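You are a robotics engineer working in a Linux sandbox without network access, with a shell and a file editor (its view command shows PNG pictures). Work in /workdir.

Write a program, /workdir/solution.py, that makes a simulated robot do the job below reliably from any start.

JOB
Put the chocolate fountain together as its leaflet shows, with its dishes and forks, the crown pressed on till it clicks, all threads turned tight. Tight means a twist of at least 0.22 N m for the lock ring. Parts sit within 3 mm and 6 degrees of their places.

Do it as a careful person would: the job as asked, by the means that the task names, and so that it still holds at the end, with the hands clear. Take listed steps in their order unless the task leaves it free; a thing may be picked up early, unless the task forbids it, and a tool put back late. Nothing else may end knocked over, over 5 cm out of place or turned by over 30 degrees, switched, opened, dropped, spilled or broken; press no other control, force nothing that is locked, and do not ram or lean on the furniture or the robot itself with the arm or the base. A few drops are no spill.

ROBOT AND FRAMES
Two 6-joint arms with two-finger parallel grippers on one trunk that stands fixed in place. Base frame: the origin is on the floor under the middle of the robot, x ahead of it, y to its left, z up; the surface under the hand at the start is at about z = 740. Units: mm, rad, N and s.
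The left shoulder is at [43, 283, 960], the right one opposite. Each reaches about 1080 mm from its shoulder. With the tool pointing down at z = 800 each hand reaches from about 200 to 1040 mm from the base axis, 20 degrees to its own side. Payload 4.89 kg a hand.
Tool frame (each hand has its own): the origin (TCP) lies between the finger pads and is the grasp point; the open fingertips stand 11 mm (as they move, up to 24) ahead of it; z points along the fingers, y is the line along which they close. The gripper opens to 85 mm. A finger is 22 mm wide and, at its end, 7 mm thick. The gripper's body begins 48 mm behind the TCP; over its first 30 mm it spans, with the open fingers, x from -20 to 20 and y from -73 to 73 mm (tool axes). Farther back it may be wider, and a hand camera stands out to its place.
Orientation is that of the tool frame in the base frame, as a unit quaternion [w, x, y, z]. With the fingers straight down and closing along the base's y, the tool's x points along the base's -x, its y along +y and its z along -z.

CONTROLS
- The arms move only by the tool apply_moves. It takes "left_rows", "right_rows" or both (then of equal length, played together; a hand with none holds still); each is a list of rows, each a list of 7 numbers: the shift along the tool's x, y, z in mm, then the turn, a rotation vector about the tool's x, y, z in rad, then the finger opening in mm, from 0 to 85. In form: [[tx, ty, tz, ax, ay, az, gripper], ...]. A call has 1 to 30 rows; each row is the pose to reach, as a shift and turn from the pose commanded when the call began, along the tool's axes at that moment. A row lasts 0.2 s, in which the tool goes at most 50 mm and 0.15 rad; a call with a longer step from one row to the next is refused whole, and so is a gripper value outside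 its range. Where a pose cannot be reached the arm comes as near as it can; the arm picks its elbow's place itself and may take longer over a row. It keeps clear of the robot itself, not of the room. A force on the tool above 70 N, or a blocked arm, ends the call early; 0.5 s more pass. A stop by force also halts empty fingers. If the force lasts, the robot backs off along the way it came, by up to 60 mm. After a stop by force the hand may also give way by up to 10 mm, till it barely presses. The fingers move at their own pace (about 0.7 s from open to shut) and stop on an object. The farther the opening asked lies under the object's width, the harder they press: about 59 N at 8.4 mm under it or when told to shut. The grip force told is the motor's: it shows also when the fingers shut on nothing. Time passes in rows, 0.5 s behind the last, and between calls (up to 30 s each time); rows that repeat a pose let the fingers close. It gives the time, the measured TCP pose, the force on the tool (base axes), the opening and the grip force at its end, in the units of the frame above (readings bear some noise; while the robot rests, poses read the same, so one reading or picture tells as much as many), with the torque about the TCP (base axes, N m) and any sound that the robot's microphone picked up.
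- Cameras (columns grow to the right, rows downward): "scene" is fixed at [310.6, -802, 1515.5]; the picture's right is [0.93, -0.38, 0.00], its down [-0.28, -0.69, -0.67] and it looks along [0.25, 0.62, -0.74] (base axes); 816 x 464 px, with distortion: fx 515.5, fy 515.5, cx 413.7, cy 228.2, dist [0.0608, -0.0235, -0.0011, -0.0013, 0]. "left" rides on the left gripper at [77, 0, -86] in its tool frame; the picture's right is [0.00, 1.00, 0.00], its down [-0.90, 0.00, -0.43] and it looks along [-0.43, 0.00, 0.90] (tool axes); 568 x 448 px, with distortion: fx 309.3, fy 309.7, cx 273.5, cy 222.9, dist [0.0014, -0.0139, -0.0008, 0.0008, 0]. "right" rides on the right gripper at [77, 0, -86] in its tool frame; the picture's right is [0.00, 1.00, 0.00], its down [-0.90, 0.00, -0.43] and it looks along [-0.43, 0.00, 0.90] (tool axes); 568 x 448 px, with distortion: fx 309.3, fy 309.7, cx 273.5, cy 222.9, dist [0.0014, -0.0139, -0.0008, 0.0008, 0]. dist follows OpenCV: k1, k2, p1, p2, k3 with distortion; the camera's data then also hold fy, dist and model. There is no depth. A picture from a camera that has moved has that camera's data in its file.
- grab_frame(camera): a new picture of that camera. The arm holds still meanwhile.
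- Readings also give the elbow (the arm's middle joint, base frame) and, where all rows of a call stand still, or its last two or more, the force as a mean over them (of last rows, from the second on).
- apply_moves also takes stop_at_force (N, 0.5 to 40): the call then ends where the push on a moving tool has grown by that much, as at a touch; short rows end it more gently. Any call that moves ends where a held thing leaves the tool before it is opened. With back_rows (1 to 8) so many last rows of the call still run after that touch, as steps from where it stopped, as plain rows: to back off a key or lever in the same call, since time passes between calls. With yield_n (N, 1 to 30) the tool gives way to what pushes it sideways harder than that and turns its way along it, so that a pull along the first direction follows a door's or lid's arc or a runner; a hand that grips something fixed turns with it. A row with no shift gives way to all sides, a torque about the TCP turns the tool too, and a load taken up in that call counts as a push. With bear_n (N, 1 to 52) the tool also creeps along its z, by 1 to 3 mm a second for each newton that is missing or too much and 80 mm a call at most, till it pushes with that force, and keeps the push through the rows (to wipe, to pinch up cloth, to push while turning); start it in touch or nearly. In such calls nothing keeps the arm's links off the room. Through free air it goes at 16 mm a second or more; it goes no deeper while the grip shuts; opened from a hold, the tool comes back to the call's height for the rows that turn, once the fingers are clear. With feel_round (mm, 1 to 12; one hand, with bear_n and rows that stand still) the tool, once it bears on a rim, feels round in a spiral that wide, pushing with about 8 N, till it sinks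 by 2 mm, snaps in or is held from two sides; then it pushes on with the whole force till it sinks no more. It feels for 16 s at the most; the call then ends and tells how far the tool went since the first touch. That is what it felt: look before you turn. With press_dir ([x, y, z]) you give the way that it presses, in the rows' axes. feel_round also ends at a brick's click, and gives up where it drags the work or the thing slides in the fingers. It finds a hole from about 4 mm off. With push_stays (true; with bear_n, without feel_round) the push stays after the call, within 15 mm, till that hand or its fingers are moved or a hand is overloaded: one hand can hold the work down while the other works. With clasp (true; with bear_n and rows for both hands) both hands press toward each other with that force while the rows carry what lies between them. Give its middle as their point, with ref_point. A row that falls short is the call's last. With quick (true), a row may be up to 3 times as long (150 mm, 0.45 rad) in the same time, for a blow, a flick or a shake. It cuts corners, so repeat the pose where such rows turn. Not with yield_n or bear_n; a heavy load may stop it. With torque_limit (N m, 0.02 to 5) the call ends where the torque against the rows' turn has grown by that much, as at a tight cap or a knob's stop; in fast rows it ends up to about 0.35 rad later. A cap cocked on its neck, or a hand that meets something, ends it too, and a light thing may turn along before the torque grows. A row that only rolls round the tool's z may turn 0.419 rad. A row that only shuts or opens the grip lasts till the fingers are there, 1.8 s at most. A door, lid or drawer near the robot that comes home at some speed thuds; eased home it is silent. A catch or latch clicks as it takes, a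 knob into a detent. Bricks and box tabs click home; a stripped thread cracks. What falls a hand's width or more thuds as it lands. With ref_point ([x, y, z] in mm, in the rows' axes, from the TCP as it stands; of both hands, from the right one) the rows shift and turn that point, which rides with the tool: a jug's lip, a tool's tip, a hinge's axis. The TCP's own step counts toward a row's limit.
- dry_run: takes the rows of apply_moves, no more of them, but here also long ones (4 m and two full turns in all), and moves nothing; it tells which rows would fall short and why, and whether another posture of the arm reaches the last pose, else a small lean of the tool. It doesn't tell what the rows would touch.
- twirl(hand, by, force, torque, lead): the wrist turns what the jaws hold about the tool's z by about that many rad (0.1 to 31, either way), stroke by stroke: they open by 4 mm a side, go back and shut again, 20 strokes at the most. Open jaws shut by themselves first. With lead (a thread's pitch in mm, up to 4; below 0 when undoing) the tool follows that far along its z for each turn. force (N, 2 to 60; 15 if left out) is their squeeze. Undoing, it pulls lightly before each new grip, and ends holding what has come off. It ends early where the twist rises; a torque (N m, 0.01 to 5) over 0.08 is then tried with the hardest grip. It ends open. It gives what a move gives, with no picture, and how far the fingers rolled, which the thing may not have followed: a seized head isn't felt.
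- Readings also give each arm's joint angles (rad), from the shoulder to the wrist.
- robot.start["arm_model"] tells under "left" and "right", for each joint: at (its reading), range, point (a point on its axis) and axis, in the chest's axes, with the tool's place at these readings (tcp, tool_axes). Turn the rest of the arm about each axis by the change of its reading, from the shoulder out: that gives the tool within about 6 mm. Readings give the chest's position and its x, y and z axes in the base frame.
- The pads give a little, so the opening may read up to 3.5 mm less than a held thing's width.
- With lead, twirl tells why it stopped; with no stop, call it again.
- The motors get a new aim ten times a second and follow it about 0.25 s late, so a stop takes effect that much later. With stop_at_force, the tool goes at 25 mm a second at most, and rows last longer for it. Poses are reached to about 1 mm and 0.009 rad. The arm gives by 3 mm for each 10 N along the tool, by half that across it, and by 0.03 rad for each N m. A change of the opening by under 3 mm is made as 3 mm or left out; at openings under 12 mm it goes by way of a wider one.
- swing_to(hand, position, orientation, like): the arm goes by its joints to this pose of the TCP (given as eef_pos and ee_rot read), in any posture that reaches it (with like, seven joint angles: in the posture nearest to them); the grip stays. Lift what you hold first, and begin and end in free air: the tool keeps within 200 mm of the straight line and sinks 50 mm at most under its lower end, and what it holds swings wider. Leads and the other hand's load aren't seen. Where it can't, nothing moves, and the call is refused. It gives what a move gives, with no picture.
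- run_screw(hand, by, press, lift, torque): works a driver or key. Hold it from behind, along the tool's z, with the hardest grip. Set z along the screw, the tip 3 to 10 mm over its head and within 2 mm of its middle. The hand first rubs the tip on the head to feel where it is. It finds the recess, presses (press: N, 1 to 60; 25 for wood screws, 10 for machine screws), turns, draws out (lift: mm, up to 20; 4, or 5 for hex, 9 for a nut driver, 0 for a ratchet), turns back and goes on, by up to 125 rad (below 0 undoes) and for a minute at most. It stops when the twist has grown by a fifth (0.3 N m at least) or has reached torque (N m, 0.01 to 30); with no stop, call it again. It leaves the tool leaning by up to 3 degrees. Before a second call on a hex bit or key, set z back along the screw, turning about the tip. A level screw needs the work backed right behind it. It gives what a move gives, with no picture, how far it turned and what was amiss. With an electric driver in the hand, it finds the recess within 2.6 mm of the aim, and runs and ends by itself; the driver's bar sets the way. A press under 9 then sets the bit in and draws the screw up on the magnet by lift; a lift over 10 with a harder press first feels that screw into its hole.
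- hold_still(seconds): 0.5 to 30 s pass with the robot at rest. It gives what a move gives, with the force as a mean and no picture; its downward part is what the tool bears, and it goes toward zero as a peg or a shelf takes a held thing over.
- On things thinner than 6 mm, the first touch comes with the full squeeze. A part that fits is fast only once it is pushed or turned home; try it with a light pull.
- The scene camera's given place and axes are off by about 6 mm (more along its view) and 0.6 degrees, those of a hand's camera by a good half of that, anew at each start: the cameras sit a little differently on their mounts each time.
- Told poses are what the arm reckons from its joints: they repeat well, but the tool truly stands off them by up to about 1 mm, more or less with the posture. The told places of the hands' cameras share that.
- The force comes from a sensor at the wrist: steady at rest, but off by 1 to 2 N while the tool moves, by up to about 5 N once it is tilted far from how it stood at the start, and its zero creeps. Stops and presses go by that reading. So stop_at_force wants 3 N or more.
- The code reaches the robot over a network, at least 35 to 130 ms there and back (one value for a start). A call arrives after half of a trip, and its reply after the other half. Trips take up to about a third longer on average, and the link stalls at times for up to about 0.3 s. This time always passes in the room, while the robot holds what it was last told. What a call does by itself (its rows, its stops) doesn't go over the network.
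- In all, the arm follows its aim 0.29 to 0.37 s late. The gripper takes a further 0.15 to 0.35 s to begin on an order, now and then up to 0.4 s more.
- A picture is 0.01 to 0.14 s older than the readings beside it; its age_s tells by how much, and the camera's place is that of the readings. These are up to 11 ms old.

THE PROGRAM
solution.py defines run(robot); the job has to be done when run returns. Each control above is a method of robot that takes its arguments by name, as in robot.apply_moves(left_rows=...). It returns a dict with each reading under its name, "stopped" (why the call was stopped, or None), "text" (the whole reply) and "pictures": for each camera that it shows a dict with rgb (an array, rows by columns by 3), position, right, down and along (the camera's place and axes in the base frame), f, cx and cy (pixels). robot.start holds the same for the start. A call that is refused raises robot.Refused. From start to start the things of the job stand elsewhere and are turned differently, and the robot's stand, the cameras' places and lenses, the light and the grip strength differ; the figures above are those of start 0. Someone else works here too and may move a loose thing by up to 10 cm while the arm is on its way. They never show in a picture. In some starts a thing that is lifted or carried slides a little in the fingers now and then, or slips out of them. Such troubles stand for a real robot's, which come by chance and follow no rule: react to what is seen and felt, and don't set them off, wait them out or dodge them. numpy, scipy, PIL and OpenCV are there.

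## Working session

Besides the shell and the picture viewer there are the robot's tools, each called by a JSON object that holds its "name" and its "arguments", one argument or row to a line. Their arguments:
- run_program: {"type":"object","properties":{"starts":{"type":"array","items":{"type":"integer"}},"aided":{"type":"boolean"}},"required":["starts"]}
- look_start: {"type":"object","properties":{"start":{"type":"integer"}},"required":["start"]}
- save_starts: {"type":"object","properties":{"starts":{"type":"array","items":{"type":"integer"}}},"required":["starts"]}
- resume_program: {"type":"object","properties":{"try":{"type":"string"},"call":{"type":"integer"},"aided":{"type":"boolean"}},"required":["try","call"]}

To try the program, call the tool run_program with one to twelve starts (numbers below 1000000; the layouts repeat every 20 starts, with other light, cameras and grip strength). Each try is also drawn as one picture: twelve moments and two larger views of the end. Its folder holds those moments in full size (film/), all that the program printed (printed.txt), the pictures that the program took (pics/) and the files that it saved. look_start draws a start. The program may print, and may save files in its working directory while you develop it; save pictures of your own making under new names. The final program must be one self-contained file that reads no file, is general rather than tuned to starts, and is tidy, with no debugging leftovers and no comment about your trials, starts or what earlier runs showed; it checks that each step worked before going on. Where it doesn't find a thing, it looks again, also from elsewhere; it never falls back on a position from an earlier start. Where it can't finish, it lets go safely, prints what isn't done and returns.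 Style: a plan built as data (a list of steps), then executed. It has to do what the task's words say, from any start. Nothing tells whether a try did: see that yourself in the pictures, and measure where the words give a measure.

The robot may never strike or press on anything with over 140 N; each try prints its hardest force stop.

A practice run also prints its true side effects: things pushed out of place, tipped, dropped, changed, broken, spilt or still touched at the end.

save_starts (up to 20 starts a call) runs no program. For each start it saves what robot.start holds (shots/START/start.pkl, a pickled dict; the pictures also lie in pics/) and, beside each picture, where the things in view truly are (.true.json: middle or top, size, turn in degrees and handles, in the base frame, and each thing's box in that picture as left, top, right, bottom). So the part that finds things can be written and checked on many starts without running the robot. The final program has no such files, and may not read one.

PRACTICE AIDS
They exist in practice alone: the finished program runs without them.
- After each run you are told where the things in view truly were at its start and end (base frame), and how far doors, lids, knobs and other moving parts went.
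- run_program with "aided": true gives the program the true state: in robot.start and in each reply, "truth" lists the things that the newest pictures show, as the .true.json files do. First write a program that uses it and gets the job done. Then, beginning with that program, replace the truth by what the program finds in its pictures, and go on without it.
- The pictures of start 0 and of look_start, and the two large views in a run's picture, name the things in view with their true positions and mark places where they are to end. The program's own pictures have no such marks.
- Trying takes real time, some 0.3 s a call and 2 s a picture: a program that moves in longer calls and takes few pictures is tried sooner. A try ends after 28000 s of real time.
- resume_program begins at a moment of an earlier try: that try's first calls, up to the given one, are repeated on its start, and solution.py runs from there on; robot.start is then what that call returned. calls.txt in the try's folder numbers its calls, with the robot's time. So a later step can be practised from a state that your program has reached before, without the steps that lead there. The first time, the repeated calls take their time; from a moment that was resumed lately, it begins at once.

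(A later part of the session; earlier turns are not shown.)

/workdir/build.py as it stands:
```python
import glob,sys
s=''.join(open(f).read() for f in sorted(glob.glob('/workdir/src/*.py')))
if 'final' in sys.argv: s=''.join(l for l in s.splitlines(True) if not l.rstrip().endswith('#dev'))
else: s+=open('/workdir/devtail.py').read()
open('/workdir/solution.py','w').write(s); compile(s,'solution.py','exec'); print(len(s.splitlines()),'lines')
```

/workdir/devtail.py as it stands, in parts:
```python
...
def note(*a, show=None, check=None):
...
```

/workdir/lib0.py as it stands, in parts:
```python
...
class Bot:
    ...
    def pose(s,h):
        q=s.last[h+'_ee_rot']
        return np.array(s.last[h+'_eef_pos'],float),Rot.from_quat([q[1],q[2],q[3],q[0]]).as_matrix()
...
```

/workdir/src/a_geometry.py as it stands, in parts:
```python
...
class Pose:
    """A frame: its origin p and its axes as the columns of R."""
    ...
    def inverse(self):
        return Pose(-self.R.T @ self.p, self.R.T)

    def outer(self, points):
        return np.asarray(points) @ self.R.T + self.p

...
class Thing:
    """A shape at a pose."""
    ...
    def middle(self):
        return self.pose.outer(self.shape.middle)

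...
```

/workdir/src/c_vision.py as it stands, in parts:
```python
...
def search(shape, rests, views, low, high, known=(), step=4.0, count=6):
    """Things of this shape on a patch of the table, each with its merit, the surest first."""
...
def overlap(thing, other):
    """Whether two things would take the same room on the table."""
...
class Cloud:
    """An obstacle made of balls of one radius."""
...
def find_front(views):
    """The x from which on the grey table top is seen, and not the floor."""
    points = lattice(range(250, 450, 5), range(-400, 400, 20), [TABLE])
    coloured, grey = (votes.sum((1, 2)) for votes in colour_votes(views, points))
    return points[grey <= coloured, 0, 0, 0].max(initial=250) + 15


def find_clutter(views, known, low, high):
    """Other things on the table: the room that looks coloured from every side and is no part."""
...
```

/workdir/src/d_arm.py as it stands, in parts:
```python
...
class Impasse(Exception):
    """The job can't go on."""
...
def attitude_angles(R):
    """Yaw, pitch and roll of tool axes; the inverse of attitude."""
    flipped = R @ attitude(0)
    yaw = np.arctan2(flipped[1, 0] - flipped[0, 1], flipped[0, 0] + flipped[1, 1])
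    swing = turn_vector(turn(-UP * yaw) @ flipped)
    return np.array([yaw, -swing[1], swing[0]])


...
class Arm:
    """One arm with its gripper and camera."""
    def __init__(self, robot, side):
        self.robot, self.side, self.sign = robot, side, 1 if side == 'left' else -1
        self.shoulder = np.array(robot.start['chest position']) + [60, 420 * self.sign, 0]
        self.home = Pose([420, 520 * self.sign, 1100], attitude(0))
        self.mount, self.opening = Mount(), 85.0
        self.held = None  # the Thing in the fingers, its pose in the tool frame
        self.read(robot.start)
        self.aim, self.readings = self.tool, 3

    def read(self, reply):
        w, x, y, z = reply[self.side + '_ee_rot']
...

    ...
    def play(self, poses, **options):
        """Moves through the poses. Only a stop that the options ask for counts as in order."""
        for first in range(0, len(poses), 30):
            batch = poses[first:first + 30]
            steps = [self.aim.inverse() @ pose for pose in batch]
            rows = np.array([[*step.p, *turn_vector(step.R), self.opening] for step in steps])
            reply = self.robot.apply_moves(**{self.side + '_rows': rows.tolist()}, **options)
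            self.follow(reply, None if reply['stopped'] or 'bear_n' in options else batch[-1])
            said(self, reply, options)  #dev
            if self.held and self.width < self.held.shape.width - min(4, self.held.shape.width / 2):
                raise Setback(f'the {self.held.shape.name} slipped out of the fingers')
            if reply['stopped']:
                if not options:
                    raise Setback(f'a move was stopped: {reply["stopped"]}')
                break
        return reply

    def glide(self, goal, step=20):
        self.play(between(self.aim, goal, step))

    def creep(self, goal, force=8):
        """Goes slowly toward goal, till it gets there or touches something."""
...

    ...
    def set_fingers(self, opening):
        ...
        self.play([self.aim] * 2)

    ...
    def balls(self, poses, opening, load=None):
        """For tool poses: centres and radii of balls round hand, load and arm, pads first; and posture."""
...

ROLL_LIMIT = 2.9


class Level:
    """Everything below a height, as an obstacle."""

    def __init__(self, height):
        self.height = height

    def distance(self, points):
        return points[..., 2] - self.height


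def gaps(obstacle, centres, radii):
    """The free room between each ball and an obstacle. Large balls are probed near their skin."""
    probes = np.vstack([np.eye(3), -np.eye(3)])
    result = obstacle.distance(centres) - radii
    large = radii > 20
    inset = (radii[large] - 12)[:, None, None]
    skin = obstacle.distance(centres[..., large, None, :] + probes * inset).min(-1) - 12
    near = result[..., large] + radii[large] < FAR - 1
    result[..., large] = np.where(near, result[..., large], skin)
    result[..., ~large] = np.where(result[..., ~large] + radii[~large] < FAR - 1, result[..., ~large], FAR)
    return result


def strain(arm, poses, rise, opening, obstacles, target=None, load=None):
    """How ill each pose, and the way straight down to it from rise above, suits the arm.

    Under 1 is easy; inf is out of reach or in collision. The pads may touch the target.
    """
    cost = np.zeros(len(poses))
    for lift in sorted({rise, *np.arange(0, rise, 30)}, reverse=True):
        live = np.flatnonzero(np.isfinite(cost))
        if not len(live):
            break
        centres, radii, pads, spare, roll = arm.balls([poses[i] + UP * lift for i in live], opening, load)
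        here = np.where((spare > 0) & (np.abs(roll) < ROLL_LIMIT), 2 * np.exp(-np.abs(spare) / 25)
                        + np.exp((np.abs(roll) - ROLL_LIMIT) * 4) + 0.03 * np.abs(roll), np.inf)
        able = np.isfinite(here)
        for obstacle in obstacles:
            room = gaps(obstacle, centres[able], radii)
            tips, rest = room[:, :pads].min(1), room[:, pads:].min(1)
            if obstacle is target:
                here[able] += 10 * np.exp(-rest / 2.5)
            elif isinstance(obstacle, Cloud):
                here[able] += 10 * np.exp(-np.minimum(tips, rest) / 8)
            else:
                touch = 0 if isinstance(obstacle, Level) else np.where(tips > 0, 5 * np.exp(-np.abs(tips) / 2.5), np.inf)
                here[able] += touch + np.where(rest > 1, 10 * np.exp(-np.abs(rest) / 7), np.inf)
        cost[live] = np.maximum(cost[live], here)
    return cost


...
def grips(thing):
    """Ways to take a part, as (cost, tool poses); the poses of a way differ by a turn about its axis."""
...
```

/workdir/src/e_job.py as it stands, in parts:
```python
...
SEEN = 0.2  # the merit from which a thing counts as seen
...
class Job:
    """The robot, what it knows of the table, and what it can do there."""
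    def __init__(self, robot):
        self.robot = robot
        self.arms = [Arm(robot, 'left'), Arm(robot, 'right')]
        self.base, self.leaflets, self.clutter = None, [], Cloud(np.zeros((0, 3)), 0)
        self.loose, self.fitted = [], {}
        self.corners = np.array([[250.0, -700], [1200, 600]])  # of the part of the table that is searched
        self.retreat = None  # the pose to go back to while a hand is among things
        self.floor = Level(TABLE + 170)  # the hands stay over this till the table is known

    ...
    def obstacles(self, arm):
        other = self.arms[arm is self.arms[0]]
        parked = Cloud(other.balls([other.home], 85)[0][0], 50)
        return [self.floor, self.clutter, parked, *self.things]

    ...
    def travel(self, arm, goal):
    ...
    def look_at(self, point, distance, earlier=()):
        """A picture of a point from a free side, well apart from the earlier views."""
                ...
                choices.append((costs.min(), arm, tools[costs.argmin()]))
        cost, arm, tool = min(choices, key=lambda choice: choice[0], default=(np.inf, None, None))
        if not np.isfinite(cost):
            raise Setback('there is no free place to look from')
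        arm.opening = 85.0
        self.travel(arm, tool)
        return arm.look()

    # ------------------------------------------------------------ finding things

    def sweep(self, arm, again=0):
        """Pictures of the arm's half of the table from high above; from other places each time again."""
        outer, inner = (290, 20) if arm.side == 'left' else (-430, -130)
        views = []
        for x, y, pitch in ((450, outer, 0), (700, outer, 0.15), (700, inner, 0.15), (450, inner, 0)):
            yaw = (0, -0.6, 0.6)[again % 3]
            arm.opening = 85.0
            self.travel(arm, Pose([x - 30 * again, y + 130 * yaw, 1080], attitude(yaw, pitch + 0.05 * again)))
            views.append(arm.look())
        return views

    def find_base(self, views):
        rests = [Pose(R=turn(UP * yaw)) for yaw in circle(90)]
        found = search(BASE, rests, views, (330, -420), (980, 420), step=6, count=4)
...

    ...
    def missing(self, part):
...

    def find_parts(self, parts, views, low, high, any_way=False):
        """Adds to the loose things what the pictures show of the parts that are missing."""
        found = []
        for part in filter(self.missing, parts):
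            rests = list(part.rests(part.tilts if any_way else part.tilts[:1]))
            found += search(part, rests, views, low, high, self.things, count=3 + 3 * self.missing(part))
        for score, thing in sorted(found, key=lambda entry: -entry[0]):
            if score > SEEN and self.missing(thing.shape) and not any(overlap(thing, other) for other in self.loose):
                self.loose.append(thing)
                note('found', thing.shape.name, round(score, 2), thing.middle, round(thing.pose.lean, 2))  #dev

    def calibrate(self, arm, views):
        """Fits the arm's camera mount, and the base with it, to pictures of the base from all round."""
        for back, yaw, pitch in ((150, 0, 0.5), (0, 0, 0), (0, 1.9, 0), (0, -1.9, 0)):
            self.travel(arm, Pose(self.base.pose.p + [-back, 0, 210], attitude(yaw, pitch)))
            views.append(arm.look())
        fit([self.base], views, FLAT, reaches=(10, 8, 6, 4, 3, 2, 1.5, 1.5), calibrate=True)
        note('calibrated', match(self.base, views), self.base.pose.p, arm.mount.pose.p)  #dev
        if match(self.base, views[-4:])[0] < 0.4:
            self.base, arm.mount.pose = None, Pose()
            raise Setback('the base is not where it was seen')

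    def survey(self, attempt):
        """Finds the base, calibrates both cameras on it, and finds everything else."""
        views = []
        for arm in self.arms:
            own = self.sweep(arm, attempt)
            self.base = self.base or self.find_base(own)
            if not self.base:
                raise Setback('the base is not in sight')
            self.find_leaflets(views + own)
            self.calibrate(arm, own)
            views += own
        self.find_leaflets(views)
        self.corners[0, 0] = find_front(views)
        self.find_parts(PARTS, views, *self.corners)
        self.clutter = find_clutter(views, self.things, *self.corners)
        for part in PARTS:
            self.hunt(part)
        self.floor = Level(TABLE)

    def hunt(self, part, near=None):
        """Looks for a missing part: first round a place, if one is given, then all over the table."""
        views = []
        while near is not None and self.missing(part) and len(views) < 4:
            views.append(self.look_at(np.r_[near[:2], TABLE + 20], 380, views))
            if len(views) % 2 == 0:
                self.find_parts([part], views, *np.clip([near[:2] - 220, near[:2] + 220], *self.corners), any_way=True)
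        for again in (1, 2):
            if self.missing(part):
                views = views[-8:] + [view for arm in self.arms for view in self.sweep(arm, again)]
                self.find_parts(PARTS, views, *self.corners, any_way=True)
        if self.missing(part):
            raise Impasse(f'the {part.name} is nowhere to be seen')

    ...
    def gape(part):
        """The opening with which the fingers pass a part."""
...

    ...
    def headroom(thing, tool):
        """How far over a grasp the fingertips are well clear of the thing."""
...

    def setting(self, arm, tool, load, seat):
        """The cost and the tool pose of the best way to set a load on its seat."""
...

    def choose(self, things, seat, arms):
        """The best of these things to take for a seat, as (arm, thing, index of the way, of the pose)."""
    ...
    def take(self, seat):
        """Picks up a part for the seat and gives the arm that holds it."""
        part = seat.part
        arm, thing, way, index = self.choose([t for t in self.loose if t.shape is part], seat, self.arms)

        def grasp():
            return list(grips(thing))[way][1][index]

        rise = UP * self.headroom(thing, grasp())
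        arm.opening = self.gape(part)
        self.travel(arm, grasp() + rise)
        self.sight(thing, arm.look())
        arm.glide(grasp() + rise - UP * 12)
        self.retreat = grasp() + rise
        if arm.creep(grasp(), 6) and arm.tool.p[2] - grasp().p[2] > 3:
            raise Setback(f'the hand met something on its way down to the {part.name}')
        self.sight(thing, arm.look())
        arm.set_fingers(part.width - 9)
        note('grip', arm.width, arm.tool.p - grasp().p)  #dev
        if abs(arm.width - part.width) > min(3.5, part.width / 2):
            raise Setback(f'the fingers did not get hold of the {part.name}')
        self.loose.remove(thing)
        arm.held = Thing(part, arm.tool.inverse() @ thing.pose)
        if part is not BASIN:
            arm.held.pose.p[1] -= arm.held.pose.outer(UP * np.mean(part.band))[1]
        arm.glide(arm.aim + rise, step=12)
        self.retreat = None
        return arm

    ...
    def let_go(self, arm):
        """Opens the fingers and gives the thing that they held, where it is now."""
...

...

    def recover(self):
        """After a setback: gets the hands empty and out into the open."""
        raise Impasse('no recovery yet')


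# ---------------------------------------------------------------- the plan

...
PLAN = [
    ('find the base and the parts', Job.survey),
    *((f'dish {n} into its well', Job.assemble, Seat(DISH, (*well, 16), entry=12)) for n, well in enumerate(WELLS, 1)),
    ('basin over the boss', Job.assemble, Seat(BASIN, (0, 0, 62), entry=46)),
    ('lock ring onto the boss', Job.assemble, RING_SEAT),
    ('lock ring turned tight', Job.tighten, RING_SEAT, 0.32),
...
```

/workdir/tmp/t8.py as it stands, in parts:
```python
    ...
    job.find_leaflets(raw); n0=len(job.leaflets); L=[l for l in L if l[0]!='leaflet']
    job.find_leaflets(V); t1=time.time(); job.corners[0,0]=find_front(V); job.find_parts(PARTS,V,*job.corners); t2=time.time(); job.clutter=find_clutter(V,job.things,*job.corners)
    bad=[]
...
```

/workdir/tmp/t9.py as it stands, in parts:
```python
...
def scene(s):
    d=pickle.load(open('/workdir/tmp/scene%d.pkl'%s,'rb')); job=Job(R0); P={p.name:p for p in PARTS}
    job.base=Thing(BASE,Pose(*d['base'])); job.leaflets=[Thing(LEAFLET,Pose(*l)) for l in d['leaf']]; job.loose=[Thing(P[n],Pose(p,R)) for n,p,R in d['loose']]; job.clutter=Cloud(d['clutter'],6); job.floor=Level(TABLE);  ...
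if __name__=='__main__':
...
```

```bash
cd /workdir; python3 - <<'E'
p='src/d_arm.py'; s=open(p).read()
old=s[s.index("class Level:"):s.index("def gaps(")]
new='''class Plane:
    """Everything beyond a plane, as an obstacle: the table top or the wall."""

    def __init__(self, normal, offset):
        self.normal, self.offset = np.array(normal, float), offset

    def distance(self, points):
        return points @ self.normal - self.offset


'''
s=s.replace(old,new).replace("isinstance(obstacle, Level)","isinstance(obstacle, Plane)")
open(p,'w').write(s)
p='src/e_job.py'; s=open(p).read()
s=s.replace("Level(TABLE","Plane(UP, TABLE")
s=s.replace("""        parked = Cloud(other.balls([other.home], 85)[0][0], 50)
        return [self.floor, self.clutter, parked, *self.things]""","""        parked = Cloud(other.balls([other.home], 85)[0][0], 50)
        return [self.floor, Plane([-1, 0, 0], -self.corners[1, 0]), self.clutter, parked, *self.things]""")
old=s[s.index("    def find_parts("):s.index("    def calibrate(")]
new='''    def find_parts(self, parts, views, corners, any_way=False):
        """Adds the missing parts that the pictures show to the loose things; gives doubtful ones."""
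        found = []
        for part in filter(self.missing, parts):
            rests = list(part.rests(part.tilts if any_way else part.tilts[:1]))
            found += search(part, rests, views, *np.clip(corners, *self.corners), self.things,
                            count=4 + 3 * self.missing(part))
        found.sort(key=lambda entry: -entry[0])

        def wanted(thing):
            return self.missing(thing.shape) and not any(overlap(thing, other) for other in self.loose)

        for score, thing in found:
            if score > SEEN and wanted(thing):
                self.loose.append(thing)
                note('found', thing.shape.name, round(score, 2), thing.middle, round(thing.pose.lean, 2), check=thing)  #dev
        return [thing for score, thing in found if score > SEEN / 3 and wanted(thing)]

    def inspect(self, doubtful):
        """Looks closely at things that may be missing parts."""
        for thing in doubtful[:5]:
            if self.missing(thing.shape):
                note('inspect', thing.shape.name, thing.middle)  #dev
                views = self.look_round(thing.middle, 260)
                self.find_parts([thing.shape], views, thing.middle[:2] + [[-60], [60]], any_way=True)

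'''
s=s.replace(old,new)
s=s.replace("""        self.corners[0, 0] = find_front(views)
        self.find_parts(PARTS, views, *self.corners)
        self.clutter = find_clutter(views, self.things, *self.corners)
""","""        self.corners[:, 0] = find_front(views), min([900] + [t.pose.p[0] for t in self.leaflets]) + 230
        doubtful = self.find_parts(PARTS, views, self.corners)
        self.clutter = find_clutter(views, self.things, *self.corners)
        self.inspect(doubtful)
""".replace("min([900] + [t.pose.p[0] for t in self.leaflets]) + 230","min((t.pose.p[0] for t in self.leaflets), default=970) + 230"))
old=s[s.index("        views = []\n        while near is not None"):s.index("        if self.missing(part):\n            raise Impasse(f'the {part.name} is nowhere")]
new='''        views = []
        for _ in range(2):
            if near is not None and self.missing(part):
                views += self.look_round(np.r_[near[:2], TABLE + 20], 380, views)
                self.inspect(self.find_parts([part], views, near[:2] + [[-220], [220]], any_way=True))
        for again in (1, 2):
            if self.missing(part):
                views = views[-8:] + [view for arm in self.arms for view in self.sweep(arm, again)]
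                self.inspect(self.find_parts(PARTS, views, self.corners, any_way=True))
'''
s=s.replace(old,new)
s=s.replace('''    # ------------------------------------------------------------ finding things
''','''    def look_round(self, point, distance, earlier=(), count=2):
        views = []
        for _ in range(count):
            views.append(self.look_at(point, distance, [*earlier, *views]))
        return views

    # ------------------------------------------------------------ finding things
''')
s=s.replace("""            views = []
            for _ in range(3):
                views.append(self.look_at(before.outer(UP * 230), 260, views))
            base = self.find_base(views)
""","""            base = self.find_base(self.look_round(before.outer(UP * 230), 260, count=3))
""")
old=s[s.index("    def recover(self):"):s.index("# ---------------------------------------------------------------- the plan")]
new='''    def put_back(self, arm):
        """Sets the held part down where it was taken from."""
        source = arm.held.source
        goal = source.pose @ arm.held.pose.inverse()
        rise = UP * self.headroom(source, goal)
        self.travel(arm, goal + rise)
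        arm.glide(goal + UP * 20)
        arm.creep(goal - UP * 5, 5)
        self.let_go(arm)
        self.loose.append(source)
        arm.glide(goal + rise, step=12)

    def recover(self):
        """After a setback: gets the hands empty and out into the open, and seeks what was dropped."""
        for arm in self.arms:
            dropped = arm.held if arm.lost_load() else None
            if dropped:
                arm.held = None
            if arm.retreat:
                if not arm.held:
                    arm.set_fingers(min(max(arm.opening, arm.width + 12), 85))
                arm.glide(arm.retreat, step=10)
                arm.retreat = None
            if arm.held:
                self.put_back(arm)
            if dropped:
                self.hunt(dropped.shape, arm.tool.p)


'''
s=s.replace(old,new)
s=s.replace("        self.retreat = None  # the pose to go back to while a hand is among things\n","").replace("self.retreat","arm.retreat")
s=s.replace("arm.held = Thing(part, arm.tool.inverse() @ thing.pose)","arm.held = Thing(part, arm.tool.inverse() @ thing.pose, thing)")
open(p,'w').write(s)
p='src/d_arm.py'; s=open(p).read()
s=s.replace("""        self.read(robot.start)
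""","""        self.retreat = None  # the pose to go back to while the hand is among things
        self.read(robot.start)
""")
s=s.replace("if self.held and self.width < self.held.shape.width - min(4, self.held.shape.width / 2):","if self.lost_load():")
s=s.replace("""    def glide(self""","""    def lost_load(self):
        return self.held and self.width < self.held.shape.width - min(4, self.held.shape.width / 2)

    def glide(self""")
open(p,'w').write(s)
p='tmp/t9.py'; s=open(p).read()
s=s.replace("job.floor=Level(TABLE);","job.floor=Plane(UP,TABLE); job.corners[1,0]=job.leaflets[0].pose.p[0]+230;")
open(p,'w').write(s)
p='tmp/t8.py'; s=open(p).read()
s=s.replace("job.find_parts(PARTS,V,*job.corners)","job.find_parts(PARTS,V,job.corners)")
open(p,'w').write(s)
E
cat > tmp/t14.py <<'E'
# offline planner test: kinematic fake robot
from t9 import *
import dev
def fake_play(self,poses,**o):
    self.aim=self.tool=poses[-1]; self.width=self.opening if not self.held else self.held.shape.width; ST['rows']+=len(poses); return {'stopped':None,'text':'snap'}
Arm.play=fake_play
for s in map(int,sys.argv[1:]):
    job=scene(s); ST={'rows':0}; L=[]; dev.note=lambda *a,**k:L.append(a)
    if job.missing(AUGER):
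        t=[t for t in survey(s)[1] if t['name']=='plastic auger'][0]; job.loose.append(Thing(AUGER,Pose([*t['centre'][:2],TABLE])))
    print('== layout',s,'base',job.base.pose.p,round(np.degrees(np.arctan2(job.base.pose.R[1,0],job.base.pose.R[0,0]))))
    for name,action,*args in PLAN[1:]:
        if action is not Job.assemble: continue
        seat=args[0]; t0=time.time(); L.clear()
        try:
            arm,thing,way,index=job.choose([t for t in job.loose if t.shape is seat.part],seat,job.arms)
            g=list(grips(thing))[way][1][index]; rise=UP*job.headroom(thing,g); arm.opening=job.gape(seat.part); arm.width=arm.opening
            job.travel(arm,g+rise); job.loose.remove(thing); arm.held=Thing(seat.part,g.inverse()@thing.pose,thing); arm.width=seat.part.width
            cost,tool=job.setting(arm,arm.aim,arm.held,seat); job.travel(arm,tool+UP*(seat.entry+25))
            job.fitted[seat]=th=Thing(seat.part,tool@arm.held.pose); arm.held=None; arm.aim=arm.tool=tool+UP*max(seat.entry+25,job.headroom(th,tool))
            print('%-11s'%seat.part.name,L[0][1:3],thing.middle[:2].round(),np.degrees(L[0][4]).round(),'->',round(cost,2),np.degrees(attitude_angles(tool.R)).round(),[l[1:] for l in L if l[0]=='way'],'%.0fs'%(time.time()-t0),flush=True)
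        except (Setback,Impasse) as e:
            print(seat.part.name,'FAIL',e,L); arm.held=None
E
cd tmp; time ../py t14.py 0 7
```

```text
== layout 0 base [690.7 -37.6 740. ] -91
dish        (7.29, 'right') [ 479. -485.] [-30.   0.  -0.] -> 3.68 [-45.  -0.  -0.] [(28.0, 22, 11), (28.0, 22, 11), (18.9, 17.9, 18)] 2s
dish        (7.28, 'right') [ 725. -498.] [-15.  -0.   0.] -> 3.68 [30. -0.  0.] [(26.7, 22, 17), (18.4, 17.4, 12)] 1s
basin       (7.76, 'left') [525. 193.] [ 15.   0. -23.] -> 3.62 [ 15.   0. -23.] [(28.0, 22, 15), (28.0, 22, 11), (28.0, 22, 11)] 0s
lock ring   (8.18, 'right') [ 413. -137.] [15. -0.  0.] -> 4.18 [15. -0.  0.] [(28.0, 22, 17), (28.0, 22, 14), (28.0, 22, 12)] 1s
auger       (7.64, 'right') [838. -20.] [15. 14. -0.] -> 3.6 [15. 14.  0.] [(28.0, 22, 5), (27.5, 22, 7)] 1s
tower       (8.53, 'left') [923. 140.] [-15.  14.  -0.] -> 3.92 [-15.  14.   0.] [(28.0, 22, 16), (28.0, 22, 19), (28.0, 22, 13)] 1s
large tier  (8.81, 'left') [770. 221.] [ 0. 43.  0.] -> 4.06 [-0. 43.  0.] [(28.0, 22, 11), (25.3, 22, 14)] 2s
medium tier (9.28, 'right') [ 816. -230.] [30. 43.  0.] -> 4.07 [30. 43.  0.] [(28.0, 22, 18), (28.0, 22, 16), (25.3, 22, 13)] 1s
small tier  (7.43, 'right') [ 792. -342.] [ 0. -0. -0.] -> 3.82 [ 0. -0.  0.] [(28.0, 22, 14), (26.8, 22, 14)] 1s
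crown       (7.28, 'right') [ 840. -464.] [-45.  -0.  -0.] -> 3.65 [-45.  -0.  -0.] [(26.4, 22, 15), (26.8, 22, 17)] 1s
fork        (7.65, 'right') [ 617. -310.] [-76. -45.  -0.] -> 3.7 [-31.  45.  -0.] [(28.0, 22, 14), (25.9, 22, 18)] 1s
fork        (7.77, 'right') [ 542. -260.] [-110.  -45.    0.] -> 3.75 [-35.  45.  -0.] [(27.0, 22, 22), (22.7, 22, 21)] 1s
fork        (7.88, 'right') [ 719. -263.] [-87. -45.  -0.] -> 3.7 [18. 45.  0.] [(28.0, 22, 19), (25.9, 22, 27)] 1s
fork        (7.72, 'right') [ 677. -243.] [-92. -45.   0.] -> 3.71 [28. 45. -0.] [(22.5, 22, 25), (24.4, 22, 29)] 0s
== layout 7 base [722.6 -34.8 740. ] -93
dish        (7.3, 'right') [ 691. -452.] [-15.   0.  -0.] -> 3.7 [-45.   0.  -0.] [(28.0, 22, 11), (28.0, 22, 11), (19.0, 18.0, 19)] 2s
dish        (7.25, 'right') [ 542. -184.] [15. -0.  0.] -> 3.65 [30. -0.  0.] [(28.0, 22, 8), (20.1, 19.1, 4)] 1s
basin       (7.78, 'left') [638. 198.] [-30.   0.  23.] -> 3.64 [-45.   0.  23.] [(28.0, 22, 16), (28.0, 22, 15), (28.0, 22, 10)] 0s
lock ring   (8.2, 'right') [ 795. -515.] [-15.  -0.   0.] -> 4.2 [-15.  -0.   0.] [(28.0, 22, 20), (28.0, 22, 14), (28.0, 22, 17)] 1s
auger       (8.11, 'left') [896. 105.] [-15.  14.  -0.] -> 3.61 [-15.  14.  -0.] [(28.0, 22, 18), (28.0, 22, 19), (23.3, 22, 10)] 1s
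tower       (10.71, 'left') [1076.   96.] [-45.  60.  -0.] -> 3.77 [-45.  60.  -0.] [(19.4, 18.4, 14), (25.3, 22, 16)] 1s
large tier  (8.81, 'left') [840. 216.] [ 0. 43.  0.] -> 4.06 [-0. 43.  0.] [(28.0, 22, 11), (27.1, 22, 15)] 1s
medium tier (9.25, 'right') [ 909. -456.] [-15.  43.  -0.] -> 4.09 [-15.  43.  -0.] [(28.0, 22, 19), (28.0, 22, 16), (28.0, 22, 17)] 1s
small tier  (7.48, 'right') [ 873. -327.] [ 0.  0. -0.] -> 3.83 [ 0.  0. -0.] [(24.3, 22, 12), (27.0, 22, 14)] 1s
crown       (7.27, 'right') [ 565. -439.] [-15.  -0.   0.] -> 3.66 [-15.  -0.   0.] [(24.3, 22, 14), (26.8, 22, 17)] 1s
fork        (7.73, 'right') [ 673. -293.] [-85. -45.  -0.] -> 3.71 [-25.  45.   0.] [(27.3, 22, 17), (25.9, 22, 20)] 1s
fork        (7.69, 'right') [ 734. -280.] [-88. -45.  -0.] -> 3.71 [-28.  45.   0.] [(28.0, 22, 21), (24.1, 22, 20)] 1s
fork        (7.71, 'right') [ 627. -255.] [-91. -45.  -0.] -> 3.71 [29. 45.  0.] [(28.0, 22, 20), (25.9, 22, 29)] 1s
fork        (7.72, 'right') [ 790. -249.] [-93. -45.   0.] -> 3.71 [27. 45. -0.] [(28.0, 22, 29), (25.9, 22, 29)] 0s
real	0m28.587s
user	0m28.640s
sys	0m0.120s
```

```bash
cd /workdir; python3 - <<'E'
p='src/d_arm.py'; s=open(p).read()
old=s[s.index("def gaps("):s.index("def strain(")]
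new='''def gaps(obstacle, centres, radii):
    """The free room between each ball and an obstacle, up to AMPLE. Large balls are probed near their skin."""
    distance, large = obstacle.distance(centres), radii > 12
    probes = np.vstack([np.eye(3), -np.eye(3)]) * (radii[large] - 12)[:, None, None]
    room = np.where(distance < FAR - 1, distance - radii, AMPLE)
    skin = obstacle.distance(centres[..., large, None, :] + probes).min(-1) - 12
    room[..., large] = np.minimum(room[..., large], skin)
    return np.minimum(room, AMPLE)


def crowding(room, scale):
    """A cost that is 1 in touch and nil with ample room."""
    return np.exp(-room / scale) - np.exp(-AMPLE / scale)


'''
s=s.replace(old,new)
s=s.replace("ROLL_LIMIT = 2.9\n","ROLL_LIMIT = 2.9\nAMPLE = FAR - 12\n")
old=s[s.index("            if obstacle is target:"):s.index("        cost[live] = np.maximum")]
new='''            if obstacle is target:
                here[able] += 10 * crowding(rest, 2.5)
            elif isinstance(obstacle, Cloud):
                here[able] += 10 * crowding(np.minimum(tips, rest), 8)
            else:
                here[able] += np.where(rest > 1, 10 * crowding(rest, 7), np.inf)
                if not isinstance(obstacle, Plane):
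                    here[able] += np.where(tips > 0, 5 * crowding(tips, 2.5), np.inf)
'''
s=s.replace(old,new)
open(p,'w').write(s)
E
python3 build.py; cd tmp; (OMP_NUM_THREADS=1 ../py t14.py 0 1 2 3 4 5 6 7 8 9 10 11 12 13 14 15 16 17 18 19 > o1 2>&1 &)
```

```text
1534 lines
```

{"name": "run_program", "arguments": {
  "starts": [200],
  "aided": true
}}

```text
start 200: the program crashed; ended at 4 s after 3 calls; force stops 0; side effects: none; picture: runs/011_start200/film.png
truly, at the start (base frame, mm): fountain base middle [692.0, -38.0, 794.0], turned -91.0 degrees; dip dish middle [480.0, -485.0, 757.0], turned 146.0 degrees; dip dish middle [726.0, -498.0, 757.0], turned -70.0 degrees; steel basin middle [527.0, 193.0, 756.0], turned 168.0 degrees; plastic auger middle [839.0, -20.0, 797.0], turned -87.0 degrees; steel tower middle [925.0, 140.0, 806.0], turned -6.0 degrees; large tier middle [771.0, 222.0, 757.0], turned -125.0 degrees; medium tier middle [817.0, -230.0, 756.0], turned -99.0 degrees; small tier middle [794.0, -342.0, 755.0], turned -80.0 degrees; dipping fork middle [543.0, -260.0, 746.0], turned 162.0 degrees; dipping fork middle [618.0, -311.0, 746.0], turned -165.0 degrees; dipping fork middle [679.0, -242.0, 746.0], turned 180.0 degrees; dipping fork middle [721.0, -263.0, 746.0], turned -176.0 degrees; lock ring middle [414.0, -137.0, 747.0], turned -124.0 degrees; fountain crown middle [841.0, -463.0, 752.0], turned 30.0 degrees; candle cup middle [578.0, 333.0, 753.0], turned 0.0 degrees
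truly, at the end (base frame, mm): fountain base middle [692.0, -38.0, 794.0], turned -91.0 degrees; dip dish middle [480.0, -485.0, 757.0], turned 146.0 degrees; dip dish middle [726.0, -498.0, 757.0], turned -70.0 degrees; steel basin middle [527.0, 193.0, 756.0], turned 168.0 degrees; plastic auger middle [839.0, -20.0, 797.0], turned -87.0 degrees; steel tower middle [925.0, 140.0, 806.0], turned -6.0 degrees; large tier middle [771.0, 222.0, 757.0], turned -125.0 degrees; medium tier middle [817.0, -230.0, 756.0], turned -99.0 degrees; small tier middle [794.0, -342.0, 755.0], turned -80.0 degrees; dipping fork middle [543.0, -260.0, 746.0], turned 162.0 degrees; dipping fork middle [618.0, -311.0, 746.0], turned -165.0 degrees; dipping fork middle [679.0, -242.0, 746.0], turned 180.0 degrees; dipping fork middle [721.0, -263.0, 746.0], turned -176.0 degrees; lock ring middle [414.0, -137.0, 747.0], turned -124.0 degrees; fountain crown middle [841.0, -463.0, 752.0], turned 30.0 degrees; candle cup middle [578.0, 333.0, 753.0], turned 0.0 degrees
    way 28.0 22 9
    way 28.0 22 5
Traceback (most recent call last):
  File "solution.py", line 1492, in run
    carry_out(job, action, arguments)
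    ~~~~~~~~~^^^^^^^^^^^^^^^^^^^^^^^^
  File "solution.py", line 1480, in carry_out
    return action(job, attempt, *arguments)
  File "solution.py", line 1166, in survey
    own = self.sweep(arm, attempt)
  File "solution.py", line 1105, in sweep
    views.append(arm.look())
                 ~~~~~~~~^^
  File "solution.py", line 819, in look
    self.read(reply)
    ~~~~~~~~~^^^^^^^
  File "solution.py", line 769, in read
    w, x, y, z = reply[self.side + '_ee_rot']
                 ~~~~~^^^^^^^^^^^^^^^^^^^^^^^
KeyError: 'left_ee_rot'
```

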